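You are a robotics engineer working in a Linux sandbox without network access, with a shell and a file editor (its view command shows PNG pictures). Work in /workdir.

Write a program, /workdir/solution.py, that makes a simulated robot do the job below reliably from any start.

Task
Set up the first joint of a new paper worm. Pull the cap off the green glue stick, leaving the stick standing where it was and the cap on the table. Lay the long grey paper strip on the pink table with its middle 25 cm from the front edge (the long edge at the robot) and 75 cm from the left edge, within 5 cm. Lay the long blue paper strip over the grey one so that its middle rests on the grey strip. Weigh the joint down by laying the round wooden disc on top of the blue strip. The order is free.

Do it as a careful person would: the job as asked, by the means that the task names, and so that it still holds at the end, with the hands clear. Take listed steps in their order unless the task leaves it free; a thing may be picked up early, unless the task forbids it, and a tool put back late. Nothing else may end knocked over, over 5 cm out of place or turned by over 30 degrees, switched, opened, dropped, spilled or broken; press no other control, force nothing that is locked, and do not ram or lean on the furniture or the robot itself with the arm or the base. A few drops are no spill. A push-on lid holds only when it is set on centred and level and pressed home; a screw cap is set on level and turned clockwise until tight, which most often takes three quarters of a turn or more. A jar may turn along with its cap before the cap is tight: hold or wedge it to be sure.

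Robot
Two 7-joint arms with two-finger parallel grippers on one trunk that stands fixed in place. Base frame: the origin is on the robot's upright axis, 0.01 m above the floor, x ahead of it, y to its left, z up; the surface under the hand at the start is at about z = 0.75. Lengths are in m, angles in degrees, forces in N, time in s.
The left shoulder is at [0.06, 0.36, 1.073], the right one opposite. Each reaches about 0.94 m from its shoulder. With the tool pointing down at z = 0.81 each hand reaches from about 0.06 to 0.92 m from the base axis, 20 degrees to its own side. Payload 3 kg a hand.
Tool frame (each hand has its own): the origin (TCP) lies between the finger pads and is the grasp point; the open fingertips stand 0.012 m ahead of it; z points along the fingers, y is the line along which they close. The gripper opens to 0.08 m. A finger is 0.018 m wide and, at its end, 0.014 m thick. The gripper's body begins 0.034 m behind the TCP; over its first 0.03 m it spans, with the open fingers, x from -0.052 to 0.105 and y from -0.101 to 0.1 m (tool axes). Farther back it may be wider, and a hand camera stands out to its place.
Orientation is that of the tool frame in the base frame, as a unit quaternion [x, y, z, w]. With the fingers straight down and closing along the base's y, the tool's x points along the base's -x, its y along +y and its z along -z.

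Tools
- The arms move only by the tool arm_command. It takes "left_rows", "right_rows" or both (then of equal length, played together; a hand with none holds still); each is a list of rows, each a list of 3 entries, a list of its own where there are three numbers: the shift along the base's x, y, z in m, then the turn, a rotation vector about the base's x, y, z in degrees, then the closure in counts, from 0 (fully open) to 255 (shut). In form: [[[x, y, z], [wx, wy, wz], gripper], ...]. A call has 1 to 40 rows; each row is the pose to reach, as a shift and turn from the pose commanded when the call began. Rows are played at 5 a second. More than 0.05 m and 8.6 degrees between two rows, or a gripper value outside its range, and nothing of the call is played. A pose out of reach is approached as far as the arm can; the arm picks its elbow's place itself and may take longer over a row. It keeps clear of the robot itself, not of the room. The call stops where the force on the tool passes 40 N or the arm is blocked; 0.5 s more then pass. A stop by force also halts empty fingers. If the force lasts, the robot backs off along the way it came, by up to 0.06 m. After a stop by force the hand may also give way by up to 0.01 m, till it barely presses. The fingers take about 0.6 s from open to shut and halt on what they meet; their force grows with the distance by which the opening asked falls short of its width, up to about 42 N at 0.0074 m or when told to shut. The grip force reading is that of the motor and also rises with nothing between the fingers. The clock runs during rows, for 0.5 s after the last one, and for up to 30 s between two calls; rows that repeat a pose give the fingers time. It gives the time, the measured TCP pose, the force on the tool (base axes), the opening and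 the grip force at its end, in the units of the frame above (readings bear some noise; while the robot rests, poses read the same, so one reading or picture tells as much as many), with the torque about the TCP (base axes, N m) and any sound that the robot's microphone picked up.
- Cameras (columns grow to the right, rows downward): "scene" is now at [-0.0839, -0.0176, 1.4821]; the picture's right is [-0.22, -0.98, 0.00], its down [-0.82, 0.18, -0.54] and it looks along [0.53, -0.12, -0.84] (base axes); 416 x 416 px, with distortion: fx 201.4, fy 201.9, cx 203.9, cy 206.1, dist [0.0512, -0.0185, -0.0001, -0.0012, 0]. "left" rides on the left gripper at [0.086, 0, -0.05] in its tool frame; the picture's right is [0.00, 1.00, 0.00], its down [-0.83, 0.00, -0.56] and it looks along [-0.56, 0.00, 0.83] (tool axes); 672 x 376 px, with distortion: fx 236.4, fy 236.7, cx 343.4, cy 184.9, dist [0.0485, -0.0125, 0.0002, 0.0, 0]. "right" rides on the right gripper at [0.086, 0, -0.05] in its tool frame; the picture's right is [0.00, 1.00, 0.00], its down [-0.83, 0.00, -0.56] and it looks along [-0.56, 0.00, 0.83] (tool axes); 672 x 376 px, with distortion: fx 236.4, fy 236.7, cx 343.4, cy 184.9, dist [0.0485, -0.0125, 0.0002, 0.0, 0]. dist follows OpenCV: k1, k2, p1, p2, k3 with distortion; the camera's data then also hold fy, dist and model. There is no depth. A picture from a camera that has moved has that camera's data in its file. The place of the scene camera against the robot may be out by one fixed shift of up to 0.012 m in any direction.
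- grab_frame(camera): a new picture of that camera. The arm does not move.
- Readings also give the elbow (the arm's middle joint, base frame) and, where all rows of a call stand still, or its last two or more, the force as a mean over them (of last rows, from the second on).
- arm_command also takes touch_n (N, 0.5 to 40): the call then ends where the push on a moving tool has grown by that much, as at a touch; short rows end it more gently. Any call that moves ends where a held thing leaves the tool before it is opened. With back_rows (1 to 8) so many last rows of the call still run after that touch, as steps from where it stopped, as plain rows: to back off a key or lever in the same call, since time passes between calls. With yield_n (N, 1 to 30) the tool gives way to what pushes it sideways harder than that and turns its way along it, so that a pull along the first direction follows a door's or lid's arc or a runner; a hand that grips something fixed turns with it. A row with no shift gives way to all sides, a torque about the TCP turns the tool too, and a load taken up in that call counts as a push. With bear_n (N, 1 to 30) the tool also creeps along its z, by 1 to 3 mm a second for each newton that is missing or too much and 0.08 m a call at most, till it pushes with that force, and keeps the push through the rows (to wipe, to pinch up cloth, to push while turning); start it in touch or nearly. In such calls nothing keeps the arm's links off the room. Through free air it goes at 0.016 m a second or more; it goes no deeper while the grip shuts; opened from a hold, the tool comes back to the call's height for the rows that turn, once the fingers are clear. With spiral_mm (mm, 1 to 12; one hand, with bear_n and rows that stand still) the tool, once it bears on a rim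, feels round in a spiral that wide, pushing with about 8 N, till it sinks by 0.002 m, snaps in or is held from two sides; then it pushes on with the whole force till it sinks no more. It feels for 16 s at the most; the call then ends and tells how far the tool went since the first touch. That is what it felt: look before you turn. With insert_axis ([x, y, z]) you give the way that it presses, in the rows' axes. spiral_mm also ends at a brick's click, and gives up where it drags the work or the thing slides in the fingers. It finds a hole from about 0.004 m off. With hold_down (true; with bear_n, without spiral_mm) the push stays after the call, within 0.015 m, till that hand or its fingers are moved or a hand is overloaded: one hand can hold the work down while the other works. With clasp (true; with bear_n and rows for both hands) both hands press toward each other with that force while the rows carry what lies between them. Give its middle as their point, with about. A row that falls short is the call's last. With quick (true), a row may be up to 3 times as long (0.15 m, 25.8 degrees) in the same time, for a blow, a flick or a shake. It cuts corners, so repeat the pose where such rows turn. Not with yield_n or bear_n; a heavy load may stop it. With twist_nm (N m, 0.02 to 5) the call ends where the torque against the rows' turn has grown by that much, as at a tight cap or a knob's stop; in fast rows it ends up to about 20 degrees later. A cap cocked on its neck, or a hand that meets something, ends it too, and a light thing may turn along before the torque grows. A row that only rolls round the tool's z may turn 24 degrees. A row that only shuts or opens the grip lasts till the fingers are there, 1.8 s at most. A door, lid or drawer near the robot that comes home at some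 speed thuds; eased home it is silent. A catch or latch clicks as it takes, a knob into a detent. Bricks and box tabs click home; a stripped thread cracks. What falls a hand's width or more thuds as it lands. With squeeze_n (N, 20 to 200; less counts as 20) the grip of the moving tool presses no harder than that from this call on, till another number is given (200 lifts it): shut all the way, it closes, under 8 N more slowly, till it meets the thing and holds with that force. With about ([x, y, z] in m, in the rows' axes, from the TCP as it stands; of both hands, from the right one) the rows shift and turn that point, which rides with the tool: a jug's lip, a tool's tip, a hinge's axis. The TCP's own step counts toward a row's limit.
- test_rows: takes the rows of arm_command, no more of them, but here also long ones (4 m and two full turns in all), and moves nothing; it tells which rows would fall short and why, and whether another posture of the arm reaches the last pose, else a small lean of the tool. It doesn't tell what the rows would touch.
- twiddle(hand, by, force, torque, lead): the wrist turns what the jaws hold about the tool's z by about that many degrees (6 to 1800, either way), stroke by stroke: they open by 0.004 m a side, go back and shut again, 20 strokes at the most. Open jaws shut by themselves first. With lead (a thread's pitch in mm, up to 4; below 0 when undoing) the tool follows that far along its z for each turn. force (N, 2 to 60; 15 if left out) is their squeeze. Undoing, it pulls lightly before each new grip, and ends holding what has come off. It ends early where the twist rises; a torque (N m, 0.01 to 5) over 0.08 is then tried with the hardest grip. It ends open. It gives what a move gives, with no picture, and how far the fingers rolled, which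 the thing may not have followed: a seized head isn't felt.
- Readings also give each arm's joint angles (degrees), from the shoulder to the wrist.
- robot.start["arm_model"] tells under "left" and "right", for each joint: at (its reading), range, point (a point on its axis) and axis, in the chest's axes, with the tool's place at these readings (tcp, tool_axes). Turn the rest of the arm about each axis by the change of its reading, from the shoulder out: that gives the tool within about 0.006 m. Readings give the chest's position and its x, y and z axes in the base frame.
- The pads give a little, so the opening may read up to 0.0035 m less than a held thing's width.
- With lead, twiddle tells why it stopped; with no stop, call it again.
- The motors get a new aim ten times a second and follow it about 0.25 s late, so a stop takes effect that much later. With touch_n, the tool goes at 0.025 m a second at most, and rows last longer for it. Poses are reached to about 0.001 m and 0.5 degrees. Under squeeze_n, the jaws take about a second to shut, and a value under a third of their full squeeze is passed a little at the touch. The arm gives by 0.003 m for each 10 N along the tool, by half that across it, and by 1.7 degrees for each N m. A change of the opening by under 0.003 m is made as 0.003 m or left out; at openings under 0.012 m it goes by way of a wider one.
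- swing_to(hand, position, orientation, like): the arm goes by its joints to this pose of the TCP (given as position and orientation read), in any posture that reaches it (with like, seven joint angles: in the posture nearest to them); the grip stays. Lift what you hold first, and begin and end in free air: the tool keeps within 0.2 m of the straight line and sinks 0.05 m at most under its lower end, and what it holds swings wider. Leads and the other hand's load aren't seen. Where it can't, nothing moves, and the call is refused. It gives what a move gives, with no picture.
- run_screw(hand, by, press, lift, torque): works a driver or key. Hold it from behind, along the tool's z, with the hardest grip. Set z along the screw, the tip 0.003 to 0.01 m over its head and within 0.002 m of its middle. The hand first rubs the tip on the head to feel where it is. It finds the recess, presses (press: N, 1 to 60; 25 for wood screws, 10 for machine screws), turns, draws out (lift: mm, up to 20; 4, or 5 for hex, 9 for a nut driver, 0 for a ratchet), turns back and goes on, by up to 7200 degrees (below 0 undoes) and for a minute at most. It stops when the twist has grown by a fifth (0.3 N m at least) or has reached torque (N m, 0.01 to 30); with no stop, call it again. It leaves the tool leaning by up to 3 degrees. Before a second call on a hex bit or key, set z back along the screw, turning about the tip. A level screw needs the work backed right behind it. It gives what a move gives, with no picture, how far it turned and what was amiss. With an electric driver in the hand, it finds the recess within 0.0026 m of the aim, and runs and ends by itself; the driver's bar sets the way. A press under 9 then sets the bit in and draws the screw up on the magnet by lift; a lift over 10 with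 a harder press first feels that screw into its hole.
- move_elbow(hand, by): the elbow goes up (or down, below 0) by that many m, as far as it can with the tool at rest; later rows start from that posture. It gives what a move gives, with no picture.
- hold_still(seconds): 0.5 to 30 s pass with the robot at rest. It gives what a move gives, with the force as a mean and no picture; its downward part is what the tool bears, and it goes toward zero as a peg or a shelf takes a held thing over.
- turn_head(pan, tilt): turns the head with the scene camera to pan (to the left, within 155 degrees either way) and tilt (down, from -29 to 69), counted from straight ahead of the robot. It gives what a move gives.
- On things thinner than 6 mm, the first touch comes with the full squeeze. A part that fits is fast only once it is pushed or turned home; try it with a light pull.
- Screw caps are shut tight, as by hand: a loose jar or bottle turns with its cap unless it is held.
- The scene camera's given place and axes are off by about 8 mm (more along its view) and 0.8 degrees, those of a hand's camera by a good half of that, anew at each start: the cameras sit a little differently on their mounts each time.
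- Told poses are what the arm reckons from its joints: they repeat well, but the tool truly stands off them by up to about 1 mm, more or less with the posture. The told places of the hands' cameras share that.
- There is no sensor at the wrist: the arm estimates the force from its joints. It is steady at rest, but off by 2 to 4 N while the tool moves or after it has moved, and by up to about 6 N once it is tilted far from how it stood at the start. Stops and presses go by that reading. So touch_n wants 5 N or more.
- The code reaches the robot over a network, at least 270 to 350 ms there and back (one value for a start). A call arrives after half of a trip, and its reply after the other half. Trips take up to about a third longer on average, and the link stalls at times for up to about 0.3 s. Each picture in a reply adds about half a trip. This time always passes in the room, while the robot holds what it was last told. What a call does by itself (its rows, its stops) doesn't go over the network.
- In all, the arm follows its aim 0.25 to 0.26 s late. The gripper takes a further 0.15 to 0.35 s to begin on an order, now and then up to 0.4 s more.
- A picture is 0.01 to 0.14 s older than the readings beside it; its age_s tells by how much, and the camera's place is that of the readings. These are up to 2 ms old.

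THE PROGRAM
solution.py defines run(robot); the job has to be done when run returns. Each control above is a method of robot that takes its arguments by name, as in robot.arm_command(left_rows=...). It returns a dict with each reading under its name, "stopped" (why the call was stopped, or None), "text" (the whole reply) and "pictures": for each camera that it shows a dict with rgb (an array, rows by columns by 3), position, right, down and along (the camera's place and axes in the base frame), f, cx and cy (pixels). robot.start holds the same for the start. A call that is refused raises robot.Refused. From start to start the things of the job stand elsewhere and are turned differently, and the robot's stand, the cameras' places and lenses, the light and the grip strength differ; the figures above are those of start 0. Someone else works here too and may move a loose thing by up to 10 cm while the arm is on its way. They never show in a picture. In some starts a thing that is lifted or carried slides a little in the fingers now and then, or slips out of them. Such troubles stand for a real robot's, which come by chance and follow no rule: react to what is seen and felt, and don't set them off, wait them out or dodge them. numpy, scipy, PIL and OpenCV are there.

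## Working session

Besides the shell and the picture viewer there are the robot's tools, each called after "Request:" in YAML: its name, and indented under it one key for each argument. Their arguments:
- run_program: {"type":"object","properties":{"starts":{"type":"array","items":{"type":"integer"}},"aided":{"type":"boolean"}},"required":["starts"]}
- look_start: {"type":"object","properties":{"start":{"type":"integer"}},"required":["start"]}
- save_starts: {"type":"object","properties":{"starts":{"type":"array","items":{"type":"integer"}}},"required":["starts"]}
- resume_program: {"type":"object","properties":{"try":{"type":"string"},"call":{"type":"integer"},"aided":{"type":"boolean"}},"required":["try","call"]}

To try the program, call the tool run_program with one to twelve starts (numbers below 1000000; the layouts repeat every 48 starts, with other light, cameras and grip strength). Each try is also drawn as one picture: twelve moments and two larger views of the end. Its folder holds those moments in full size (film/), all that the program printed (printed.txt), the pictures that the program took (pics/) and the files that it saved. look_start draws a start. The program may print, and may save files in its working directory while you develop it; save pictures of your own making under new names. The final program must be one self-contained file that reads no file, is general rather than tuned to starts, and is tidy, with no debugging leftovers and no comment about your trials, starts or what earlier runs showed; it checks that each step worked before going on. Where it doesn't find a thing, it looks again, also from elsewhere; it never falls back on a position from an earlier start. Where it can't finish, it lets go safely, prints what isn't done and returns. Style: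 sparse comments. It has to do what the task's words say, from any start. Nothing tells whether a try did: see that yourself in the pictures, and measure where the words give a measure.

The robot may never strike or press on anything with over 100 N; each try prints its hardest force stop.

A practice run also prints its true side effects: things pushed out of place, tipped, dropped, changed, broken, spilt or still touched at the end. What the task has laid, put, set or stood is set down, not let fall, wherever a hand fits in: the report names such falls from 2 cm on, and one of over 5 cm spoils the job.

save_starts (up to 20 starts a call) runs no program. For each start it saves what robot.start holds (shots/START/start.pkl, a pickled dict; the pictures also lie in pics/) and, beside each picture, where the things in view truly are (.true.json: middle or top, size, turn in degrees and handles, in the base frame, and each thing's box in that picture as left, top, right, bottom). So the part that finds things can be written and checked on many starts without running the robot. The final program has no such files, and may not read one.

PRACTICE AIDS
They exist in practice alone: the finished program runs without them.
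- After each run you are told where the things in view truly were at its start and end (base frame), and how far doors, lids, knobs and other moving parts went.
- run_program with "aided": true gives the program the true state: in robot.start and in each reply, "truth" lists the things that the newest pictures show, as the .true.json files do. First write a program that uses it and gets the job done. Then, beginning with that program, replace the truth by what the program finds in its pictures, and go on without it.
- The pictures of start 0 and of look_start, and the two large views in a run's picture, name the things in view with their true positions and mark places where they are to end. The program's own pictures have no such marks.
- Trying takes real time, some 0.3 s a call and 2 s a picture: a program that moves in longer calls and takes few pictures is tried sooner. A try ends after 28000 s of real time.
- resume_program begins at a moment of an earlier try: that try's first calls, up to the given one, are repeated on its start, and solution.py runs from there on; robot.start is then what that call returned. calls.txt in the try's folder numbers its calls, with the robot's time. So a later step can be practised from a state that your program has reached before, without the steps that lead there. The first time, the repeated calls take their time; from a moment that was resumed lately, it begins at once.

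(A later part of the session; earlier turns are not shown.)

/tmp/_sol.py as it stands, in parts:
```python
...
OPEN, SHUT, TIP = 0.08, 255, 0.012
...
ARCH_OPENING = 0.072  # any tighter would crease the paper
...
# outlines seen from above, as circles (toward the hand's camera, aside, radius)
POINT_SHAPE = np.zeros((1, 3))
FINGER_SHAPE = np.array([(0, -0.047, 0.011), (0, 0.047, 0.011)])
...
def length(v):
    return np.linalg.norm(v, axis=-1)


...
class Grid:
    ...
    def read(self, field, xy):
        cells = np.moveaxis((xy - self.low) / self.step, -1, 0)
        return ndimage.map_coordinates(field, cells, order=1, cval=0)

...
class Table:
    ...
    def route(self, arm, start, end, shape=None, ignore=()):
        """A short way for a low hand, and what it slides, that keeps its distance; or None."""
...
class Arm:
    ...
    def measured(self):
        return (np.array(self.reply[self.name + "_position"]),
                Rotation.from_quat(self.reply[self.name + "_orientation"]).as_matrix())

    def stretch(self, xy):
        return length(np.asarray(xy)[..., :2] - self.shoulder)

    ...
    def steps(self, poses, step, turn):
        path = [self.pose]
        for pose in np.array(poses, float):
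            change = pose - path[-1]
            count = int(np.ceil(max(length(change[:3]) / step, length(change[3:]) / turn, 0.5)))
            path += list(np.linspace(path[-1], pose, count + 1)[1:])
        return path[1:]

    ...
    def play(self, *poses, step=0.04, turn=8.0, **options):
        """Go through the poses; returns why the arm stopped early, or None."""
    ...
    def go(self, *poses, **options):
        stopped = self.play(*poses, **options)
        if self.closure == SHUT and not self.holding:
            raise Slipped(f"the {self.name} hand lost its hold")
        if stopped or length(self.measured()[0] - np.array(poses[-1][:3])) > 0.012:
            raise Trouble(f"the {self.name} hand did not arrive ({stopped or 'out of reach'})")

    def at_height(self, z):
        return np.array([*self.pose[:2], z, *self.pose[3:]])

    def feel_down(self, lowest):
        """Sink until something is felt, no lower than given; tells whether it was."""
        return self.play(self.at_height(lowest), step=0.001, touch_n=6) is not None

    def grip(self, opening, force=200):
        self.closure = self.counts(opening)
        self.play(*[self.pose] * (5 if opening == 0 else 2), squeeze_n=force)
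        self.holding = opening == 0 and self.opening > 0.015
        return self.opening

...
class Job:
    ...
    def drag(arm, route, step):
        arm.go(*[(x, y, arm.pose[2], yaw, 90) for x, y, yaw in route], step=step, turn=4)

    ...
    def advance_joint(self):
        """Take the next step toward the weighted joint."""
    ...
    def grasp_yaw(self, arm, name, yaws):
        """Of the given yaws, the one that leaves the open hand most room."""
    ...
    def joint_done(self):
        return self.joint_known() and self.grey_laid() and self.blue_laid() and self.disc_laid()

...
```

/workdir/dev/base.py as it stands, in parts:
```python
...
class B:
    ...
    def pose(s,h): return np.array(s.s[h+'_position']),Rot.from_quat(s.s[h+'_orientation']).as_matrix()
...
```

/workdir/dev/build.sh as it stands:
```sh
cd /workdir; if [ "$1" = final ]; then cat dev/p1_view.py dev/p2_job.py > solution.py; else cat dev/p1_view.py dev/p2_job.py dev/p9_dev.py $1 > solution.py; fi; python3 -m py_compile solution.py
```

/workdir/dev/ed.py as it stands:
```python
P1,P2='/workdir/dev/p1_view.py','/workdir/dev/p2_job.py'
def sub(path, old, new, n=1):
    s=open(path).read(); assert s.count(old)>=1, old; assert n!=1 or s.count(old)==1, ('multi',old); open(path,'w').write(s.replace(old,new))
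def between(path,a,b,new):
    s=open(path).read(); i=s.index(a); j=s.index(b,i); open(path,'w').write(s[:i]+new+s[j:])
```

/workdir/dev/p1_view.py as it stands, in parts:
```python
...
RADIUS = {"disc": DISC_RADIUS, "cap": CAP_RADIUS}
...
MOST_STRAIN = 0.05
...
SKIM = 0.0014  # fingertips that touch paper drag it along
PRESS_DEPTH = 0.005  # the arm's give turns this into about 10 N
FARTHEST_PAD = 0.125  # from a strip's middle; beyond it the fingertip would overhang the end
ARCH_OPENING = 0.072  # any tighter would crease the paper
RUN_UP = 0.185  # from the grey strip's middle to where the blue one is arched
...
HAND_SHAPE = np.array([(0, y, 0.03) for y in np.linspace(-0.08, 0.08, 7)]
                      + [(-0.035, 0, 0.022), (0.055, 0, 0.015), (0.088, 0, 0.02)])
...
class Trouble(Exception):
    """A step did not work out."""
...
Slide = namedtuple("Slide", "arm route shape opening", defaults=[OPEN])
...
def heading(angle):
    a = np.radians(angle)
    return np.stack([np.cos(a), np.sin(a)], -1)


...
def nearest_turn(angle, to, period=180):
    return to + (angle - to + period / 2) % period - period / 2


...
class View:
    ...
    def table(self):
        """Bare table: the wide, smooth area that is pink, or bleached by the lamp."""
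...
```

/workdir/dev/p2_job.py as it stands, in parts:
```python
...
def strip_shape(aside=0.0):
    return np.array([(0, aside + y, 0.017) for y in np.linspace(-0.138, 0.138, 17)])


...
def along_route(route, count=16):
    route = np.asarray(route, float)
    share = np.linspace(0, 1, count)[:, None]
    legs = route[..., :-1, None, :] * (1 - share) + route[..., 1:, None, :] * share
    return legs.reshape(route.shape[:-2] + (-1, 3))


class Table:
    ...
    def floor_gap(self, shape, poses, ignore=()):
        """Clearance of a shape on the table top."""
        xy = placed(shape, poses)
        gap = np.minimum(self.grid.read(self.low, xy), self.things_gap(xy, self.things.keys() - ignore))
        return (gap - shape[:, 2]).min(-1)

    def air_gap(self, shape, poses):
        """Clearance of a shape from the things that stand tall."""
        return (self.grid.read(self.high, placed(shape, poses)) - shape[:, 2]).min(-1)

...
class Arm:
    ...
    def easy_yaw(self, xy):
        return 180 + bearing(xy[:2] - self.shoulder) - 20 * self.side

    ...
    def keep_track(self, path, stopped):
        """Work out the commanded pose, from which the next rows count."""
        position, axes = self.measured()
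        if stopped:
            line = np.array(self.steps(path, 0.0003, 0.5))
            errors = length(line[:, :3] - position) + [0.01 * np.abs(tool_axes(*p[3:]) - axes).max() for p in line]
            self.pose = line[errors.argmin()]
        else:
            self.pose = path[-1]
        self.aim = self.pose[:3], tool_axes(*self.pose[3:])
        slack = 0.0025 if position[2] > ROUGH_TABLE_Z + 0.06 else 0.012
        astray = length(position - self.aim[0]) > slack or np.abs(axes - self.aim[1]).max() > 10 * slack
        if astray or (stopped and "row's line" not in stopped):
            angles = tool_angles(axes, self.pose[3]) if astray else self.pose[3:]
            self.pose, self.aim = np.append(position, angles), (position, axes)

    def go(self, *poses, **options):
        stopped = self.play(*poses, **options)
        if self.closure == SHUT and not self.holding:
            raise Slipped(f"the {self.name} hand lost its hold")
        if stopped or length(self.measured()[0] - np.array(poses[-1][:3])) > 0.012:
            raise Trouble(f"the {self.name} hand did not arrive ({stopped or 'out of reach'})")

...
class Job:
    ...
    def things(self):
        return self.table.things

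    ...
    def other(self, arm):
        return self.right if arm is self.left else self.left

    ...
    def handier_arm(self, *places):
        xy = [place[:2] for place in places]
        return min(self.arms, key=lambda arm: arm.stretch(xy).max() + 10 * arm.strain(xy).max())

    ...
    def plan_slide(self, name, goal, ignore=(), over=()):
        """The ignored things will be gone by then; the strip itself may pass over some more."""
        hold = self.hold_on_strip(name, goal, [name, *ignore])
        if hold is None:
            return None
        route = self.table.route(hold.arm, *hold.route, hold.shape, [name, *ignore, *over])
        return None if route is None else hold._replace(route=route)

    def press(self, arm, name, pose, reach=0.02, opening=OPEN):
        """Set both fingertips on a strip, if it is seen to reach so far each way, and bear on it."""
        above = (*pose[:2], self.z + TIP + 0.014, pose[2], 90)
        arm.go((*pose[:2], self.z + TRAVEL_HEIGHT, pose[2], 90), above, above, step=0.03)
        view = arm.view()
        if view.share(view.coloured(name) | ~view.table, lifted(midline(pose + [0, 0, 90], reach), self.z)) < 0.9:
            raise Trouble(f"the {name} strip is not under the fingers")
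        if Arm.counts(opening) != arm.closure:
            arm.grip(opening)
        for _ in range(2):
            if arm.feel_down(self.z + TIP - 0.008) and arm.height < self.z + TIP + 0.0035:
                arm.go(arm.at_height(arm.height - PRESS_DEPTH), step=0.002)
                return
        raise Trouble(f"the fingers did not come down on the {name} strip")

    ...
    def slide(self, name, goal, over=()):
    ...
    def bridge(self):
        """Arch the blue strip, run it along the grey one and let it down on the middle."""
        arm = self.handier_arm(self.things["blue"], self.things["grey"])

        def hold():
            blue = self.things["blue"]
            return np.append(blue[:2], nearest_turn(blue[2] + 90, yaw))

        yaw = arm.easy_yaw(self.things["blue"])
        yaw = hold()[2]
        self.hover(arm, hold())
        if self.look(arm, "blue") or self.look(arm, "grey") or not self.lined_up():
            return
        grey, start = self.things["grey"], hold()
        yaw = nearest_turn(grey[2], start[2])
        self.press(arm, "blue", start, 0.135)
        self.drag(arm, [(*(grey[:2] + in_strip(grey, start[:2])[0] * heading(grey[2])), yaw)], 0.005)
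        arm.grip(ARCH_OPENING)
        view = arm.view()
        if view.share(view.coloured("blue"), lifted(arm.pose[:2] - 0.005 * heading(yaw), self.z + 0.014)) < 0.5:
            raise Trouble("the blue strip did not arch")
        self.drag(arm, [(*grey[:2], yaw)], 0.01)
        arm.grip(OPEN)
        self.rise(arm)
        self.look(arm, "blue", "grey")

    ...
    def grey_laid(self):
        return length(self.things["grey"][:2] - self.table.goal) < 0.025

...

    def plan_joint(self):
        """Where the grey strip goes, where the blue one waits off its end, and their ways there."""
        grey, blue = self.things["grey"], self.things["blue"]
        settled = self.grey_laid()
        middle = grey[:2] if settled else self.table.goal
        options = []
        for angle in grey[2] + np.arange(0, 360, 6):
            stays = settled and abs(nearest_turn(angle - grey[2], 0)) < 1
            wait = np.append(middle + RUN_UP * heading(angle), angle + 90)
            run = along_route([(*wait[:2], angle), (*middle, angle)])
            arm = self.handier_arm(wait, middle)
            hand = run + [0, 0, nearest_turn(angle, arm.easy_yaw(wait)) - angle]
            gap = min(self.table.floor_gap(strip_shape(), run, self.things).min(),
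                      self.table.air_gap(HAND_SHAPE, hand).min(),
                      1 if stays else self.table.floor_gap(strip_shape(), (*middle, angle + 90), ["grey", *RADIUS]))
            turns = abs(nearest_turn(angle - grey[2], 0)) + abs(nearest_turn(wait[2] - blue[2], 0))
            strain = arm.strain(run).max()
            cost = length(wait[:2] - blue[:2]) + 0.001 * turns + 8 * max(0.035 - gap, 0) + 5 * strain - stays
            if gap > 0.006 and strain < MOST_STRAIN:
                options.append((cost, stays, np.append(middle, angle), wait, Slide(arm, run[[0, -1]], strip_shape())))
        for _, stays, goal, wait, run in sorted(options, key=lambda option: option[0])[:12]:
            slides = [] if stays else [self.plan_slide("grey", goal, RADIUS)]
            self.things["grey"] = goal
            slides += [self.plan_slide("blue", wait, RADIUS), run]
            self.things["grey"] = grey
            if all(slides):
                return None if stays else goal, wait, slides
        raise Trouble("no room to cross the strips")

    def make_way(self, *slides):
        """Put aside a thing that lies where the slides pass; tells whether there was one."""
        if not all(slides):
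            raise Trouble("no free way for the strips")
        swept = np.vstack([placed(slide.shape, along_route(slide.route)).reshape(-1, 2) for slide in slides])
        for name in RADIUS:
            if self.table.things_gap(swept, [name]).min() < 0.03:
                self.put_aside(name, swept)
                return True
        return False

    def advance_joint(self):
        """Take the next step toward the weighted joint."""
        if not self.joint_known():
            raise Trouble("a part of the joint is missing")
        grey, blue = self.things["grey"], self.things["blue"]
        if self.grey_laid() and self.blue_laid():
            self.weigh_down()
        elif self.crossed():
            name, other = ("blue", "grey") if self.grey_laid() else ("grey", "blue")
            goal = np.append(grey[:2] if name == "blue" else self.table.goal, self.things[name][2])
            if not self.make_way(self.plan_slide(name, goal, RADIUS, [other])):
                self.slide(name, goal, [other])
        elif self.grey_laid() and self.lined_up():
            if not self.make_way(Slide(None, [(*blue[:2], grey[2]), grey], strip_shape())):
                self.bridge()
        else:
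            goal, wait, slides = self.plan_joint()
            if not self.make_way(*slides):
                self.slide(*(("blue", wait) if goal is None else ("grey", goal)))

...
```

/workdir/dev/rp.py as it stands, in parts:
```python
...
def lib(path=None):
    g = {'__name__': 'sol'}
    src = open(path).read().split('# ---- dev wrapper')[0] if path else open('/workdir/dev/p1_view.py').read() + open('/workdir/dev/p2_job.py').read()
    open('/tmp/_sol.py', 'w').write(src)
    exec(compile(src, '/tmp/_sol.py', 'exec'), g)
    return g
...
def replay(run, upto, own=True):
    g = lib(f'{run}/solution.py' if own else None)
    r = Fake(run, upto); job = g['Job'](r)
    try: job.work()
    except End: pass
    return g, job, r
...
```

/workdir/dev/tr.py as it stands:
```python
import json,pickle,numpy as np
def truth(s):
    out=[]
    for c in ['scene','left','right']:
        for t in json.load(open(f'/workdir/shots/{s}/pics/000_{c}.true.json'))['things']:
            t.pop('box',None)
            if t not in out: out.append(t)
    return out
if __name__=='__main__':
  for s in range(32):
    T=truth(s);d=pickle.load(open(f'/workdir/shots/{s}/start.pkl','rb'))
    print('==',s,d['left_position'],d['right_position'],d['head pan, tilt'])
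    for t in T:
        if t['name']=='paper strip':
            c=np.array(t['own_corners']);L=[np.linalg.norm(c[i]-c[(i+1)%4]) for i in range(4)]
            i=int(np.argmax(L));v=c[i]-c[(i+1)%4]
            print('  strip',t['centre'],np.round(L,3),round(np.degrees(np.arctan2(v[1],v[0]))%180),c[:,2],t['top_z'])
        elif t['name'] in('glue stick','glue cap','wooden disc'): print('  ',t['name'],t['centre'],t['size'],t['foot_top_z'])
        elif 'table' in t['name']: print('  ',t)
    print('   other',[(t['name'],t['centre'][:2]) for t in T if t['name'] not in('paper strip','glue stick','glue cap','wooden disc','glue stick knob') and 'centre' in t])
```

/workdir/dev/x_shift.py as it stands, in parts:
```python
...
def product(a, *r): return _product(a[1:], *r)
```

```bash
cd /workdir && sed -n 30,95p runs/021_start176/log.txt | cut -c1-150; ls runs/021_start176/pics | grep png | head -30 | tr '\n' ' '
```

```text
25 55.4 slide/hover/park/go r [0.3297, -0.4371, 1.0487] [-0.2, 0.0, -0.7] 0.08  
26 58.1 slide/hover/go l [0.8358, 0.3419, 0.9083] [0.4, -1.3, 0.7] 0.08  
27 None slide/look/view/snapshot l None None None  
28 61.6 slide/press/go l [0.8317, 0.344, 0.7953] [0.6, -0.3, -0.5] 0.08  
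29 None slide/press/view/snapshot l None None None  
30 67.0 slide/press/feel_down l [0.8315, 0.3442, 0.7817] [0.8, -0.8, -0.3] 0.08 stopped in row 20 (left hand): the force on the tool changed by as muc
      TRUE grey [0.908, 0.31, 0.769] 0.769
31 68.4 slide/press/go l [0.832, 0.344, 0.7815] [0.5, -1.1, 7.1] 0.08  
32 72.9 slide/drag/go l [0.5889, 0.2947, 0.7814] [3.5, 1.3, 8.9] 0.08  
      TRUE grey [0.631, 0.223, 0.769] 0.769
33 74.3 slide/rise l [0.5868, 0.2949, 0.7929] [0.5, -0.4, -0.3] 0.08  
      TRUE grey [0.629, 0.223, 0.769] 0.771
34 76.0 slide/rise/go l [0.587, 0.2947, 0.9083] [0.5, 0.5, -1.1] 0.08  
35 None slide/look/view/snapshot l None None None  
36 80.9 slide/hover/park/go l [0.3303, 0.6421, 1.0486] [0.5, -1.4, -0.9] 0.08  
37 85.2 slide/hover/go r [0.761, -0.0308, 0.9088] [-0.9, -0.2, -0.4] 0.08  
38 None slide/look/view/snapshot r None None None  
39 88.0 slide/press/go r [0.7561, -0.0276, 0.795] [0.1, -1.4, -1.2] 0.08  
40 None slide/press/view/snapshot r None None None  
41 90.2 slide/press/grip r [0.7562, -0.0277, 0.7949] [1.0, -0.9, -2.3] 0.046  
42 94.7 slide/press/feel_down r [0.7567, -0.0274, 0.782] [0.4, -0.5, 0.1] 0.046 stopped in row 18 (right hand): the force on the tool changed by as mu
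43 96.1 slide/press/go r [0.7571, -0.0271, 0.7818] [-0.3, 0.4, 6.3] 0.046  
44 99.0 slide/drag/go r [0.6435, 0.0118, 0.782] [1.0, -2.9, 8.3] 0.0459  
      TRUE blue [0.729, 0.065, 0.769] 0.77
45 100.4 slide/rise r [0.6418, 0.0119, 0.7937] [-0.6, -0.6, -0.3] 0.046  
46 102.0 slide/rise/go r [0.6418, 0.0119, 0.9081] [-0.6, -0.1, -1.6] 0.08  
47 None slide/look/view/snapshot r None None None  
48 106.8 bridge/hover/park/go r [0.329, -0.437, 1.0487] [1.3, -0.8, 0.5] 0.08  
49 112.0 bridge/hover/go l [0.7284, 0.0653, 0.9084] [1.8, -2.1, 1.1] 0.08  
50 None bridge/look/view/snapshot l None None None  
51 None bridge/look/view/snapshot l None None None  
52 115.8 bridge/look/stand_back l [0.5871, 0.2907, 1.0179] [0.6, 0.6, -0.5] 0.08  
53 None bridge/look/view/snapshot l None None None  
54 120.1 bridge/press/go l [0.7255, 0.0642, 0.7941] [1.0, -1.3, -0.1] 0.08  
55 None bridge/press/view/snapshot l None None None  
56 125.2 bridge/press/feel_down l [0.7257, 0.0639, 0.7814] [0.4, -1.2, 1.4] 0.08 stopped in row 18 (left hand): the force on the tool changed by as mu
57 126.6 bridge/press/go l [0.726, 0.0636, 0.7813] [-0.7, 0.2, 9.3] 0.08  
58 127.7 bridge/drag/go l [0.7271, 0.0632, 0.7813] [-1.1, -1.6, 8.4] 0.08  
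59 129.8 bridge/grip l [0.7278, 0.0635, 0.7816] [-0.9, -1.1, 8.5] 0.0702  
      TRUE blue [0.731, 0.065, 0.77] 0.78
60 None bridge/view/snapshot l None None None  
61 135.0 bridge/drag/go l [0.6308, 0.2203, 0.7814] [0.9, -2.3, 8.7] 0.072  
      TRUE grey [0.534, 0.346, 0.769] 0.772
      TRUE blue [0.635, 0.223, 0.769] 0.774
62 136.9 bridge/grip l [0.6307, 0.2203, 0.7816] [-0.2, -0.8, -0.1] 0.08  
      TRUE blue [0.635, 0.222, 0.769] 0.769
63 138.3 bridge/rise l [0.6288, 0.2216, 0.7934] [-1.0, -1.9, -0.1] 0.08  
      TRUE grey [0.532, 0.348, 0.769] 0.771
      TRUE blue [0.633, 0.224, 0.769] 0.77
64 140.7 bridge/rise/go l [0.6286, 0.2215, 0.9087] [0.6, -0.6, -1.1] 0.08  
65 142.3 bridge/look/stand_back l [0.6346, 0.2102, 1.0184] [0.6, -0.8, -1.1] 0.08  
66 None bridge/look/view/snapshot l None None None  
67 145.4 bridge/look/stand_back l [0.5514, 0.2319, 1.0179] [1.0, -0.4, -0.4] 0.08  
68 None bridge/look/view/snapshot l None None None  
  >> trouble: lost sight of: grey
69 149.6 survey/tour l [0.4203, 0.3001, 1.0995] [1.3, -1.0, -1.1] 0.08  
70 None survey/tour/snapshot l None None None  
71 152.8 survey/tour r [0.5794, -0.3393, 1.07] [-0.7, 1.1, -0.2] 0.08  
72 None survey/tour/snapshot r None None None  
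73 155.9 survey/tour r [0.3793, -0.1798, 1.1002] [-0.4, -0.6, -1.4] 0.08  
74 None survey/tour/snapshot r None None None  
75 159.5 survey/tour r [0.5795, -0.4202, 1.0503] [1.3, 1.6, -4.1] 0.08  
76 None survey/tour/snapshot r None None None  
77 164.3 survey/tour l [0.4997, 0.0594, 1.0996] [0.3, -0.9, -1.3] 0.08  
78 None survey/tour/snapshot l None None None  
79 166.8 survey/tour l [0.5201, 0.17, 1.0993] [0.7, -0.9, 0.4] 0.08  
000_left.png 000_right.png 000_scene.png 002_left.png 005_right.png 007_right.png 010_right.png 012_left.png 015_left.png 018_left.png 022_left.png 026_right.png 030_right.png 035_left.png 038_left.png 046_left.png 050_right.png 053_right.png 062_right.png 066_left.png 067_left.png 070_left.png 073_left.png 079_left.png 087_left.png 089_left.png 091_left.png 094_right.png 096_right.png 099_right.png 
```

```bash
cd /workdir && cat > dev/arch.py <<'E'
import pickle,glob,sys,re,numpy as np
from scipy.spatial.transform import Rotation as R
rows=[]
for d in sys.argv[1:]:
    try: L=open(d+'/log.txt').read().split('\n'); s,calls=pickle.load(open(d+'/calls.pkl','rb'))
    except Exception: continue
    tz=[t for t in s.get('truth',[]) if 'table' in t['name']]
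    if not tz: continue
    tz=tz[0]['top'][2]
    for i,l in enumerate(L):
        w=l.split()
        if len(w)>3 and w[2].endswith('bridge/grip') and float(l.split(']')[-1].split()[0])<0.076:
            n=int(w[0]); h={'l':'left','r':'right'}[w[3]]
            top=float(L[i+1].split()[-1])-tz if 'TRUE blue' in L[i+1] else 0
            end=[x for x in L[i+3:i+6] if 'TRUE blue' in x]
            top2=float(end[0].split()[-1])-tz if end else 0
            def st(k):
                o=calls[k-1][2]; A=R.from_quat(o[h+'_orientation']).as_matrix()
                return np.degrees(A[2,1]), np.array(o[h+'_ft_torque'])@A[:,0], o[h+'_contact_force'][2]
            k0=max(int(x.split()[0]) for x in L[:i] if 'press/view' in x)-1
            p=calls[n-1][2][h+'_position']; str_=np.hypot(p[0]-.06,p[1]-(.36 if h=='left' else -.36))
            a,b,c=st(k0),st(n-1),st(n)
            rows.append((top,f"{d[5:]:14s} {h[0]} str {str_:.2f} arch {top*1e3:4.0f} {top2*1e3:4.0f} op {calls[n-1][2][h+'_opening']} roll {a[0]:5.2f} {b[0]:5.2f} {c[0]:5.2f} tq {a[1]:5.2f} {b[1]:5.2f} {c[1]:5.2f} F {a[2]} {b[2]}"))
for r in sorted(rows): print(r[1])
E
python3 dev/arch.py runs/01[4-9]_* runs/02*_*
```

```text
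019_start32    l str 0.73 arch    5    2 op 0.0713 roll -0.21 -0.06  0.00 tq -0.04 -0.27 -0.18 F 0.5 7.5
021_start176   l str 0.73 arch   12    6 op 0.0702 roll  0.09  0.01 -0.04 tq  0.08  0.19  0.24 F -0.1 8.4
014_start7     l str 0.63 arch   16   16 op 0.0721 roll  0.03 -0.03 -0.03 tq  0.06  0.20 -0.01 F 1.4 8.4
015_start7     l str 0.63 arch   16   16 op 0.0721 roll -0.11  0.06 -0.03 tq -0.06 -0.04 -0.04 F 0.9 10.5
016_start22    r str 0.62 arch   16   15 op 0.0701 roll -0.04  0.11  0.08 tq  0.03  0.22  0.35 F 1.0 9.1
016_start24    r str 0.64 arch   16   16 op 0.0718 roll -0.07 -0.11 -0.07 tq -0.15 -0.03  0.15 F -0.4 8.7
016_start25    r str 0.67 arch   16   16 op 0.0713 roll -0.33  0.03 -0.02 tq  0.02 -0.17 -0.04 F -2.3 9.2
016_start26    r str 0.63 arch   16   16 op 0.0722 roll  0.03  0.00  0.14 tq -0.21  0.07  0.18 F 0.4 10.5
017_start52    r str 0.67 arch   16   16 op 0.0722 roll  0.03  0.06  0.00 tq  0.08  0.07 -0.01 F 0.2 8.4
019_start58    r str 0.72 arch   16   16 op 0.0719 roll -0.04 -0.04  0.04 tq -0.17  0.01  0.15 F 0.2 7.2
020_start128   l str 0.73 arch   16   16 op 0.0722 roll  0.41  0.01  0.03 tq  0.12  0.28  0.22 F 1.1 8.0
020_start32    l str 0.73 arch   16   16 op 0.0719 roll -0.01  0.00  0.01 tq -0.33  0.02 -0.06 F 0.6 8.8
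021_start119   l str 0.69 arch   16   16 op 0.0717 roll  0.02 -0.04  0.05 tq  0.20  0.28  0.12 F 0.4 9.5
014_start11    r str 0.64 arch   17   17 op 0.0701 roll -0.15  0.12  0.07 tq -0.13 -0.39  0.25 F 0.4 7.5
014_start12    l str 0.71 arch   17    1 op 0.07 roll -0.18 -0.06 -0.15 tq -0.10 -0.16 -0.14 F -1.0 6.8
014_start13    r str 0.68 arch   17   16 op 0.0701 roll -0.01  0.13  0.17 tq  0.04  0.21  0.22 F -0.8 7.9
014_start5     r str 0.65 arch   17   16 op 0.0713 roll  0.00  0.04  0.00 tq  0.01  0.22  0.09 F -1.5 8.5
014_start8     r str 0.65 arch   17   15 op 0.0702 roll -0.11  0.04 -0.03 tq -0.11  0.17  0.22 F 1.3 11.9
015_start11    r str 0.65 arch   17   17 op 0.0707 roll  0.03 -0.08 -0.08 tq  0.11 -0.02 -0.09 F 2.3 9.3
015_start12    l str 0.70 arch   17   17 op 0.0707 roll -0.44 -0.05  0.03 tq  0.30  0.26  0.11 F -1.0 8.3
015_start14    l str 0.69 arch   17   16 op 0.07 roll -0.11 -0.02  0.03 tq -0.03 -0.01 -0.06 F 0.5 8.5
015_start15    l str 0.69 arch   17   16 op 0.0701 roll -0.03 -0.01 -0.04 tq -0.05 -0.05 -0.10 F 0.7 9.0
015_start16    r str 0.65 arch   17   16 op 0.0702 roll -0.47 -0.03  0.05 tq  0.00 -0.09  0.07 F 0.7 10.4
015_start17    r str 0.63 arch   17   17 op 0.0702 roll  0.04 -0.03  0.11 tq -0.11  0.28  0.17 F 1.2 10.0
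015_start2     l str 0.68 arch   17   17 op 0.07 roll -0.11  0.03  0.03 tq -0.22 -0.07 -0.27 F -0.2 9.2
016_start19    l str 0.69 arch   17   16 op 0.0702 roll -0.16 -0.13 -0.13 tq -0.05  0.20  0.22 F 0.7 10.1
016_start21    r str 0.63 arch   17   16 op 0.0702 roll -0.25 -0.03 -0.03 tq -0.13 -0.14  0.01 F 0.4 10.1
016_start23    l str 0.68 arch   17   15 op 0.0697 roll  0.22  0.01  0.09 tq  0.09  0.15  0.32 F 0.1 8.3
016_start28    r str 0.65 arch   17   16 op 0.0697 roll -0.07  0.00  0.03 tq -0.10 -0.07 -0.04 F 0.6 9.1
016_start29    l str 0.67 arch   17   17 op 0.0703 roll  0.11  0.07  0.17 tq  0.00  0.04 -0.03 F 0.8 10.2
016_start30    r str 0.70 arch   17   16 op 0.0701 roll -0.07 -0.00  0.03 tq  0.12  0.25  0.20 F 0.3 10.3
017_start49    r str 0.67 arch   17   16 op 0.0702 roll -0.08  0.11  0.08 tq  0.02  0.14  0.23 F 1.3 9.4
017_start55    l str 0.62 arch   17   17 op 0.0702 roll -0.22 -0.04 -0.04 tq  0.10  0.09  0.20 F -0.1 9.0
017_start58    r str 0.72 arch   17   16 op 0.0698 roll -0.18  0.04  0.00 tq -0.02  0.02  0.13 F 0.9 7.5
017_start75    r str 0.68 arch   17   16 op 0.0699 roll  0.15  0.00 -0.04 tq  0.25  0.00  0.10 F -0.8 8.6
017_start76    r str 0.66 arch   17   16 op 0.07 roll  0.07 -0.04  0.07 tq  0.11  0.49  0.44 F -2.2 8.2
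017_start78    r str 0.69 arch   17   17 op 0.0699 roll  0.14 -0.00 -0.00 tq  0.33  0.34  0.41 F -0.5 7.4
019_start32    l str 0.73 arch   17   17 op 0.0713 roll -0.52 -0.06  0.00 tq -0.18 -0.19 -0.06 F -0.5 8.9
019_start66    l str 0.69 arch   17   17 op 0.0702 roll  0.00 -0.08 -0.00 tq  0.08 -0.00  0.05 F -0.7 7.1
020_start18    r str 0.72 arch   17   16 op 0.0702 roll -0.00 -0.15 -0.15 tq  0.09  0.03 -0.02 F -0.4 9.5
020_start76    r str 0.66 arch   17   16 op 0.0707 roll -0.00 -0.00  0.04 tq -0.10 -0.02  0.02 F 2.0 8.0
021_start124   r str 0.64 arch   17   15 op 0.0698 roll -0.34  0.00 -0.04 tq -0.02  0.16  0.14 F -1.1 9.9
021_start35    r str 0.67 arch   17   17 op 0.0704 roll  0.00  0.11  0.03 tq  0.27  0.18  0.15 F -1.1 8.8
021_start96    l str 0.73 arch   17   17 op 0.0701 roll -0.03  0.01  0.01 tq  0.28  0.28  0.34 F -0.9 7.6
014_start10    r str 0.72 arch   18   17 op 0.0696 roll -0.54  0.01  0.08 tq  0.13  0.12 -0.12 F 1.4 9.6
014_start12    l str 0.71 arch   18    1 op 0.0689 roll  0.38 -0.07  0.07 tq -0.05  0.12  0.17 F 0.4 7.0
014_start3     l str 0.68 arch   18   16 op 0.07 roll -0.09  0.07  0.10 tq -0.03 -0.03  0.08 F 0.7 10.1
016_start20    r str 0.64 arch   18   16 op 0.0703 roll -0.22 -0.08 -0.06 tq  0.04  0.21  0.15 F 2.0 10.2
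016_start27    r str 0.68 arch   18   17 op 0.0702 roll -0.04  0.00  0.04 tq  0.04 -0.07  0.03 F -1.8 10.3
017_start64    r str 0.66 arch   18   16 op 0.07 roll -0.16 -0.02 -0.05 tq  0.06  0.03  0.05 F -0.6 7.1
019_start80    l str 0.72 arch   18   15 op 0.0696 roll  0.17  0.00  0.06 tq -0.05 -0.09 -0.19 F 1.3 8.7
021_start114   l str 0.69 arch   18   17 op 0.07 roll  0.04  0.03  0.03 tq  0.32 -0.07  0.10 F -0.9 8.3
```

```bash
cd /workdir && cat > dev/x_arch.py <<'E'

def run(robot):
    job = Job(robot); arm = job.left; job.z = 0.7814 - TIP
    def blue():
        for t in arm.reply.get('truth', []):
            if t['name'] == 'paper strip':
                c = np.array(t['own_corners'])
                if np.sort(length(c - np.roll(c, 1, 0)))[:2].sum() < 0.055: return t
    def top():
        t = blue(); return None if t is None else round((t['top_z'] - 0.768) * 1000)
    yaw = arm.pose[3]; at = arm.pose[:2].copy(); way = np.array([-0.096, 0.157])
    for k in range(21):
        D = (0.005, 0.0075, 0.010)[k % 3]
        above = (*at, job.z + TIP + 0.006, yaw, 90)
        arm.go(above, above)
        arm.feel_down(job.z + TIP - 0.008)
        arm.go(arm.at_height(arm.height - D), step=0.002)
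        F = arm.reply['left_contact_force'][2]
        job.drag(arm, [(*(at + [0.0015, -0.001]), yaw)], 0.005)
        arm.grip(ARCH_OPENING); a = top(); op = arm.opening
        job.drag(arm, [(*(at + way), yaw)], 0.01); b = top(); e = arm.measured()[0][:2] - at - way; F2 = arm.reply['left_contact_force']; op2 = arm.opening
        job.drag(arm, [(*at, yaw)], 0.01); c = top()
        arm.grip(OPEN); d = top()
        arm.play(arm.at_height(arm.height + 0.012), step=0.006)
        print(D, 'F', F, F2, 'op', op, op2, 'arch', a, b, c, d, top(), 'err', e.round(4), blue()['centre'])
        arm.go((*(at - 0.03), job.z + 0.06, yaw + 5, 90))
        at = np.array(blue()['centre'][:2])
E
sh dev/build.sh dev/x_arch.py; sed -n 54,57p runs/021_start176/calls.txt
```

```text
54 120.1 s arm_command
55 120.5 s grab_frame
56 125.2 s arm_command
57 126.6 s arm_command
```

Request:
resume_program:
  try: "021_start176"
  call: 54
  aided: true

```text
start 176: the program ran to its end; ended at 612 s after 210 calls; force stops 0; side effects: none; picture: runs/022_start176/film.png
truly, at the start (base frame, m): glue stick middle [0.768, -0.131, 0.811], turned -95.0 degrees; paper strip middle [0.908, 0.31, 0.769], its own corners [[1.05, 0.266, 0.769], [0.777, 0.382, 0.772], [0.767, 0.354, 0.772], [1.039, 0.239, 0.769]], 100% lying open; pink craft table top [0.828, 0.185, 0.768], turned -95.0 degrees; paper strip middle [0.831, 0.038, 0.769], its own corners [[0.934, 0.147, 0.769], [0.713, -0.052, 0.769], [0.729, -0.071, 0.769], [0.951, 0.128, 0.769]], 100% lying open; wooden disc middle [0.59, -0.244, 0.771], turned -26.0 degrees; paper slip middle [0.674, -0.323, 0.768], its own corners [[0.639, -0.27, 0.768], [0.636, -0.375, 0.768], [0.71, -0.376, 0.768], [0.713,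 -0.271, 0.768]], 100% lying open; paper circle middle [0.696, -0.205, 0.768], its own corners [[0.678, -0.184, 0.768], [0.675, -0.222, 0.768], [0.713, -0.225, 0.768], [0.716, -0.187, 0.768]], 100% lying open; glue cap middle [0.768, -0.131, 0.842], turned -95.0 degrees; mixing dish middle [0.809, -0.336, 0.779], turned -95.0 degrees; glue stick knob middle [0.768, -0.131, 0.774], turned to -0.0 degrees (shut 0.0, open 360.0); paint brush middle [0.883, -0.246, 0.772], turned -1.0 degrees; paint brush middle [0.892, -0.209, 0.772], turned -13.0 degrees; googly eye middle [0.932, -0.366, 0.773], turned 45.0 degrees; googly eye middle [0.933, -0.404, 0.773], turned 115.0 degrees; small tray middle [0.945, -0.379, 0.775], turned -95.0 degrees; googly eye middle [0.962, -0.352, 0.773], turned -95.0 degrees
truly, at the end (base frame, m): glue stick middle [0.768, -0.131, 0.811], turned -95.0 degrees; paper strip middle [0.529, 0.35, 0.769], its own corners [[0.634, 0.245, 0.769], [0.448, 0.475, 0.771], [0.425, 0.455, 0.77], [0.612, 0.226, 0.769]], 100% lying open; pink craft table top [0.828, 0.185, 0.768], turned -95.0 degrees; paper strip middle [0.694, 0.051, 0.769], its own corners [[0.816, 0.139, 0.769], [0.561, -0.015, 0.769], [0.573, -0.038, 0.769], [0.828, 0.117, 0.769]], 100% lying open; wooden disc middle [0.59, -0.244, 0.771], turned -26.0 degrees; glue cap middle [0.768, -0.131, 0.842], turned -95.0 degrees; glue stick knob middle [0.768, -0.131, 0.774], turned to -0.0 degrees (shut 0.0, open 360.0); paper circle middle [0.696, -0.205, 0.768], its own corners [[0.678, -0.184, 0.768], [0.675, -0.222, 0.768], [0.713, -0.225, 0.768], [0.716, -0.187, 0.768]], 100% lying open; paint brush middle [0.892, -0.209, 0.772], turned -13.0 degrees; paper slip middle [0.674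, -0.323, 0.768], its own corners [[0.639, -0.27, 0.768], [0.636, -0.375, 0.768], [0.71, -0.376, 0.768], [0.713, -0.271, 0.768]], 100% lying open; paint brush middle [0.883, -0.246, 0.772], turned -1.0 degrees; mixing dish middle [0.809, -0.336, 0.779], turned -95.0 degrees
truly, parts that move: glue stick knob turns from 0 (shut) to 360 (open) degrees: -0 at the start, -0 to -0 on the way, -0 at the end; peg's sprung half turns from 0 (shut) to 14 (open) degrees: -0 at the start, -0 to -0 on the way, -0 at the end; peg's sprung half turns from 0 (shut) to 14 (open) degrees: -0 at the start, -0 to -0 on the way, -0 at the end; peg's sprung half turns from 0 (shut) to 14 (open) degrees: -0 at the start, -0 to -0 on the way, -0 at the end; stapler head turns from 4 (shut) to 0 (open) degrees: 4 at the start, 4 to 4 on the way, 4 at the end; staple magazine turns from 0 (shut) to 7 (open) degrees: 7 at the start, 7 to 7 on the way, 7 at the end
0.005 F 7.0 [0.7, -3.9, 8.8] op 0.0717 0.0718 arch 16 16 16 1 1 err [ 0.0012 -0.0013] [0.727, 0.066, 0.769]
0.0075 F 12.1 [2.0, -3.0, 12.9] op 0.0701 0.072 arch 18 16 16 1 1 err [ 0.0024 -0.0022] [0.726, 0.067, 0.769]
0.01 F 16.8 [2.0, -4.9, 15.6] op 0.0703 0.0701 arch 17 18 16 1 1 err [ 0.0029 -0.0041] [0.725, 0.066, 0.769]
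0.005 F 7.5 [1.2, -1.6, 9.0] op 0.0701 0.072 arch 18 16 16 1 1 err [ 0.001  -0.0031] [0.725, 0.066, 0.769]
0.0075 F 10.5 [2.3, -3.1, 12.6] op 0.0718 0.0721 arch 17 16 16 2 3 err [ 0.0021 -0.0025] [0.723, 0.065, 0.769]
0.01 F 15.8 [2.9, -4.3, 16.8] op 0.0716 0.0718 arch 17 17 17 2 3 err [ 0.0029 -0.0038] [0.72, 0.064, 0.769]
0.005 F 8.9 [0.7, -3.8, 8.1] op 0.0717 0.0718 arch 17 17 17 3 3 err [ 0.0009 -0.0026] [0.72, 0.063, 0.769]
0.0075 F 12.8 [3.1, -3.3, 15.2] op 0.0701 0.072 arch 18 17 17 2 3 err [ 0.0021 -0.0028] [0.718, 0.062, 0.769]
0.01 F 17.3 [2.8, -4.7, 18.4] op 0.0717 0.072 arch 17 17 17 2 3 err [ 0.0031 -0.0034] [0.713, 0.06, 0.769]
0.005 F 7.2 [2.6, -2.5, 7.1] op 0.0701 0.0709 arch 18 18 17 3 3 err [ 0.0011 -0.0027] [0.713, 0.06, 0.769]
0.0075 F 14.6 [1.1, -3.9, 14.0] op 0.0702 0.072 arch 18 17 17 2 3 err [ 0.0024 -0.0033] [0.711, 0.058, 0.769]
0.01 F 16.0 [4.1, -4.5, 18.0] op 0.0702 0.0718 arch 18 17 17 2 3 err [ 0.0027 -0.0034] [0.709, 0.056, 0.769]
0.005 F 8.0 [2.7, -3.0, 8.6] op 0.0701 0.0718 arch 18 17 17 3 3 err [ 0.001  -0.0021] [0.709, 0.057, 0.769]
0.0075 F 10.7 [3.1, -3.5, 14.3] op 0.0688 0.0718 arch 19 17 17 2 3 err [ 0.0025 -0.0032] [0.707, 0.056, 0.769]
0.01 F 15.6 [2.0, -3.2, 16.9] op 0.0701 0.0718 arch 18 17 17 2 3 err [ 0.0029 -0.0037] [0.704, 0.054, 0.769]
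0.005 F 9.6 [2.9, -2.0, 9.3] op 0.072 0.0718 arch 16 17 17 3 3 err [ 0.0011 -0.003 ] [0.704, 0.055, 0.769]
0.0075 F 11.4 [2.7, -3.7, 15.2] op 0.0701 0.0718 arch 18 17 17 2 3 err [ 0.0024 -0.0034] [0.702, 0.054, 0.769]
0.01 F 17.6 [3.6, -3.4, 17.9] op 0.0703 0.072 arch 18 17 16 2 3 err [ 0.0032 -0.0043] [0.699, 0.053, 0.769]
0.005 F 8.1 [1.8, -3.6, 9.0] op 0.0701 0.0709 arch 18 17 17 2 3 err [ 0.001  -0.0029] [0.7, 0.054, 0.769]
0.0075 F 11.4 [1.6, -3.7, 14.4] op 0.0703 0.0721 arch 18 17 17 2 3 err [ 0.0026 -0.0035] [0.697, 0.053, 0.769]
0.01 F 17.4 [2.7, -4.3, 19.6] op 0.0714 0.0718 arch 17 17 17 2 3 err [ 0.0033 -0.0036] [0.694, 0.051, 0.769]
```

```bash
cd /workdir && python3 - <<'E'
import sys; sys.path.insert(0,'dev')
from ed import *
sub(P1,'''PRESS_DEPTH = 0.005  # the arm's give turns this into about 10 N
''','''PRESS_DEPTH, ARCH_DEPTH = 0.005, 0.009  # the arm's give turns these into about 9 and 16 N
MOST_GIVE = 0.015
''')
sub(P2,'ROUGH_TABLE_Z + 0.06 else 0.012','ROUGH_TABLE_Z + 0.06 else MOST_GIVE')
sub(P2,'np.array(poses[-1][:3])) > 0.012:','np.array(poses[-1][:3])) > MOST_GIVE:')
sub(P2,'def press(self, arm, name, pose, reach=0.02, opening=OPEN):','def press(self, arm, name, pose, reach=0.02, depth=PRESS_DEPTH, opening=OPEN):')
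sub(P2,'arm.height - PRESS_DEPTH)','arm.height - depth)')
sub(P2,'self.press(arm, "blue", start, 0.135)','self.press(arm, "blue", start, 0.135, ARCH_DEPTH)')
between(P2,'    def plan_joint(','    def make_way(','''    def plan_joint(self):
        """The next move toward the grey strip in its place and the blue one off its end, and all slides to come."""
        grey, blue = self.things["grey"], self.things["blue"]
        settled = self.grey_laid()
        middle = grey[:2] if settled else self.table.goal
        options = []
        for angle in grey[2] + np.arange(0, 360, 6):
            stays = settled and abs(nearest_turn(angle - grey[2], 0)) < 1
            goal, wait = np.append(middle, angle), np.append(middle + RUN_UP * heading(angle), angle + 90)
            run = along_route([(*wait[:2], angle), goal])
            arm = self.handier_arm(wait, middle)
            hand = run + [0, 0, nearest_turn(angle, arm.easy_yaw(wait)) - angle]
            gap = min(self.table.floor_gap(strip_shape(), run, self.things).min(),
                      self.table.air_gap(HAND_SHAPE, hand).min(), 1 if stays else self.room_for(goal, self.things))
            tightest = gap if stays else min(gap, self.room_for(goal, ["grey", *RADIUS]))
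            turns = abs(nearest_turn(angle - grey[2], 0)) + abs(nearest_turn(wait[2] - blue[2], 0))
            strain = arm.strain(run).max()
            cost = length(wait[:2] - blue[:2]) + 0.001 * turns + 8 * max(0.035 - tightest, 0) + 5 * strain - stays
            if gap > 0.006 and strain < MOST_STRAIN:
                moves = [("blue", wait)] if stays else [("grey", goal), ("blue", wait)]
                options.append((cost, moves, Slide(arm, run[[0, -1]], strip_shape())))
        for order, (_, moves, run) in product((1, -1), sorted(options, key=lambda option: option[0])[:12]):
            slides = self.plan_slides(moves[::order])
            if all(slides):
                return moves[::order][0], slides + [run]
        raise Trouble("no room to cross the strips")

''')
sub(P2,'''    def press(self''','''    def room_for(self, strip, ignore):
        return self.table.floor_gap(strip_shape(), strip + [0, 0, 90], ignore)

    def plan_slides(self, moves):
        """The slides for moves (name, goal) made one after the other."""
        before, slides = dict(self.things), []
        for name, goal in moves:
            slides.append(self.plan_slide(name, goal, RADIUS) if self.room_for(goal, [name, *RADIUS]) > 0.006 else None)
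            self.things[name] = goal
        self.things.update(before)
        return slides

    def press(self''')
sub(P2,'''            goal, wait, slides = self.plan_joint()
            if not self.make_way(*slides):
                self.slide(*(("blue", wait) if goal is None else ("grey", goal)))''','''            move, slides = self.plan_joint()
            if not self.make_way(*slides):
                self.slide(*move)''')
E
sh dev/build.sh; awk 'length>120' dev/p1_view.py dev/p2_job.py
```

```text
(no output)
```

Request:
resume_program:
  try: "021_start176"
  call: 67
  aided: true

```text
start 176: the program ran to its end; ended at 429 s after 142 calls; force stops 0; side effects: none; picture: runs/023_start176/film.png
truly, at the start (base frame, m): glue stick middle [0.768, -0.131, 0.811], turned -95.0 degrees; paper strip middle [0.908, 0.31, 0.769], its own corners [[1.05, 0.266, 0.769], [0.777, 0.382, 0.772], [0.767, 0.354, 0.772], [1.039, 0.239, 0.769]], 100% lying open; pink craft table top [0.828, 0.185, 0.768], turned -95.0 degrees; paper strip middle [0.831, 0.038, 0.769], its own corners [[0.934, 0.147, 0.769], [0.713, -0.052, 0.769], [0.729, -0.071, 0.769], [0.951, 0.128, 0.769]], 100% lying open; wooden disc middle [0.59, -0.244, 0.771], turned -26.0 degrees; paper slip middle [0.674, -0.323, 0.768], its own corners [[0.639, -0.27, 0.768], [0.636, -0.375, 0.768], [0.71, -0.376, 0.768], [0.713, -0.271, 0.768]], 100% lying open; paper circle middle [0.696, -0.205, 0.768], its own corners [[0.678, -0.184, 0.768], [0.675, -0.222, 0.768], [0.713, -0.225, 0.768], [0.716, -0.187, 0.768]], 100% lying open; glue cap middle [0.768, -0.131, 0.842], turned -95.0 degrees; mixing dish middle [0.809, -0.336, 0.779], turned -95.0 degrees; glue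 stick knob middle [0.768, -0.131, 0.774], turned to -0.0 degrees (shut 0.0, open 360.0); paint brush middle [0.883, -0.246, 0.772], turned -1.0 degrees; paint brush middle [0.892, -0.209, 0.772], turned -13.0 degrees; googly eye middle [0.932, -0.366, 0.773], turned 45.0 degrees; googly eye middle [0.933, -0.404, 0.773], turned 115.0 degrees; small tray middle [0.945, -0.379, 0.775], turned -95.0 degrees; googly eye middle [0.962, -0.352, 0.773], turned -95.0 degrees
truly, at the end (base frame, m): glue stick middle [0.768, -0.131, 0.811], turned -96.0 degrees; paper strip middle [0.628, 0.224, 0.769], its own corners [[0.719, 0.107, 0.769], [0.561, 0.358, 0.77], [0.537, 0.341, 0.771], [0.695, 0.091, 0.769]], 100% lying open; pink craft table top [0.828, 0.185, 0.768], turned -95.0 degrees; paper strip middle [0.631, 0.22, 0.769], its own corners [[0.751, 0.309, 0.769], [0.498, 0.152, 0.769], [0.511, 0.13, 0.769], [0.764, 0.288, 0.769]], 100% lying open; wooden disc middle [0.631, 0.221, 0.772], turned -58.0 degrees; paper slip middle [0.674, -0.323, 0.768], its own corners [[0.639, -0.27, 0.768], [0.636, -0.375, 0.768], [0.71, -0.376, 0.768], [0.713, -0.271, 0.768]], 100% lying open; mixing dish middle [0.809, -0.336, 0.779], turned -95.0 degrees; paper circle middle [0.696, -0.205, 0.768], its own corners [[0.678, -0.184, 0.768], [0.675, -0.222, 0.768], [0.713, -0.225, 0.768], [0.716, -0.187, 0.768]], 100% lying open; glue middle [0.768, -0.131, 0.814], slid to -0.0 (shut 0.0, open 0.004); glue stick knob middle [0.768, -0.131, 0.774], turned to 0.0 degrees (shut 0.0, open 360.0); googly eye middle [0.933, -0.404, 0.773], turned 115.0 degrees
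truly, parts that move: glue stick knob turns from 0 (shut) to 360 (open) degrees: -0 at the start, -0 to -0 on the way, 0 at the end; peg's sprung half turns from 0 (shut) to 14 (open) degrees: -0 at the start, -0 to -0 on the way, -0 at the end; peg's sprung half turns from 0 (shut) to 14 (open) degrees: -0 at the start, -0 to -0 on the way, -0 at the end; peg's sprung half turns from 0 (shut) to 14 (open) degrees: -0 at the start, -0 to -0 on the way, -0 at the end; glue slides from 0 (shut) to 4 (open) mm: -0 at the start, -0 to -0 on the way, -0 at the end
done
```

```bash
cd /workdir && nproc && cat > dev/stress.py <<'E'
import sys; sys.path.insert(0,'/workdir/dev')
from rp import *
from tr import truth
from multiprocessing import Pool
import io, contextlib
RUNS=['runs/021_start35','runs/021_start119','runs/021_start124','runs/020_start32','runs/016_start29','runs/017_start49']
cache={}
def discs():
    out=[]
    for s in range(32):
        T=truth(s); t=[x for x in T if 'table' in x['name']][0]; d=[x for x in T if x['name']=='wooden disc']
        if d:
            a=np.radians([v for k,v in t.items() if 'turn' in k or 'yaw' in k][0]+90); v=np.array(d[0]['centre'][:2])-t['top'][:2]
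            out.append((v@[np.cos(a),np.sin(a)]+0.2, v@[np.sin(a),-np.cos(a)]))
    return np.array(out)
D=discs()
def case(seed):
    rnd=np.random.default_rng(seed); run=RUNS[seed%len(RUNS)]
    if run not in cache:
        n=[int(l.split()[0]) for l in open(run+'/log.txt') if ' calibrate/' in l][-1]
        g,job,r=replay(run,n,own=False); cache[run]=(g,job,dict(job.things))
    g,job,things=cache[run]; t=job.table; t.things=dict(things); t.blue_under=False
    centre=np.array([rnd.uniform(0.62,0.85),rnd.uniform(-0.03,0.24)])
    shift=t.goal+0.2*t.back-centre
    for a in job.arms: a.shoulder=np.array([0.06,0.36*a.side])+shift
    for _ in range(50):
        d=D[rnd.integers(len(D))]+rnd.normal(size=2)*0.05; disc=t.goal+d[0]*t.back+d[1]*t.right
        if t.floor_gap(g['POINT_SHAPE'],(*disc,0),['disc'])>0.04: break
    t.things['disc']=disc; steps=[]; T=g['Trouble']
    def need(arm,*p):
        s=arm.stretch(np.array([q[:2] for q in p]))
        if s.max()>0.795 or s.min()<0.27: raise T(f'reach {arm.name} {s.round(3)}')
    def slide(name,goal,over=()):
        p=job.plan_slide(name,goal,over=over)
        if p is None: raise T('no way '+name)
        need(p.arm,*p.route); t.things[name]=np.array(goal); steps.append(name[0]+p.arm.name[0])
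    def bridge():
        b,gr=t.things['blue'],t.things['grey']; arm=job.handier_arm(b,gr); need(arm,b,gr); t.things['blue']=np.array([*gr[:2],b[2]]); steps.append('B'+arm.name[0])
    def carry(name,spot=None):
        at=t.things[name]; to=t.things['blue'][:2] if spot is None else spot; arm=job.handier_arm(at,to); need(arm,at,to)
        yaw=job.grasp_yaw(arm,name,arm.easy_yaw(at)+np.arange(-130,131,5))
        if t.route(arm,(*at,yaw),(*to,np.clip(yaw,*(arm.easy_yaw(to)+np.array([-60,60]))))) is None: raise T('no way disc')
        t.things[name]=np.array(to); steps.append('d'+arm.name[0])
    job.slide,job.bridge,job.carry=slide,bridge,carry
    try:
        for _ in range(10):
            if job.joint_done(): return True,seed,centre.round(3),(disc-shift).round(3),steps
            job.advance_joint()
        steps.append('loop')
    except T as e: steps.append(str(e))
    return False,seed,centre.round(3),(disc-shift).round(3),steps
if __name__=='__main__':
    print(D.min(0),D.max(0))
    with Pool(int(sys.argv[2])) as p: R=p.map(case,range(int(sys.argv[1])),chunksize=4)
    from collections import Counter
    print(Counter(' '.join(r[4]) for r in R if r[0]).most_common())
    for r in R:
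        if not r[0]: print(*r[1:])
E
sed -i "s#open('/tmp/_sol.py', 'w').write(src)#open('/tmp/_sol.py', 'w').write(src)#" dev/rp.py; time OMP_NUM_THREADS=1 timeout 560 python3 dev/stress.py 120 $(nproc)
```

```text
2
[-0.21971421  0.03098787] [0.0846862  0.44520849]Traceback (most recent call last):
  File "/workdir/dev/stress.py", line 54, in <module>
    with Pool(int(sys.argv[2])) as p: R=p.map(case,range(int(sys.argv[1])),chunksize=4)
                                        ~~~~~^^^^^^^^^^^^^^^^^^^^^^^^^^^^^^^^^^^^^^^^^^
    return self._map_async(func, iterable, mapstar, chunksize).get()
           ~~~~~~~~~~~~~~~~~~~~~~~~~~~~~~~~~~~~~~~~~~~~~~~~~~~~~~~^^
    raise self._value
multiprocessing.pool.MaybeEncodingError: Error sending result: '<multiprocessing.pool.ExceptionWithTraceback object at 0x7f4005572900>'. Reason: 'PicklingError("Can't pickle <class 'sol.Trouble'>: import of module 'sol' failed")'

real	1m2.728s
user	1m49.713s
sys	0m9.865s
```

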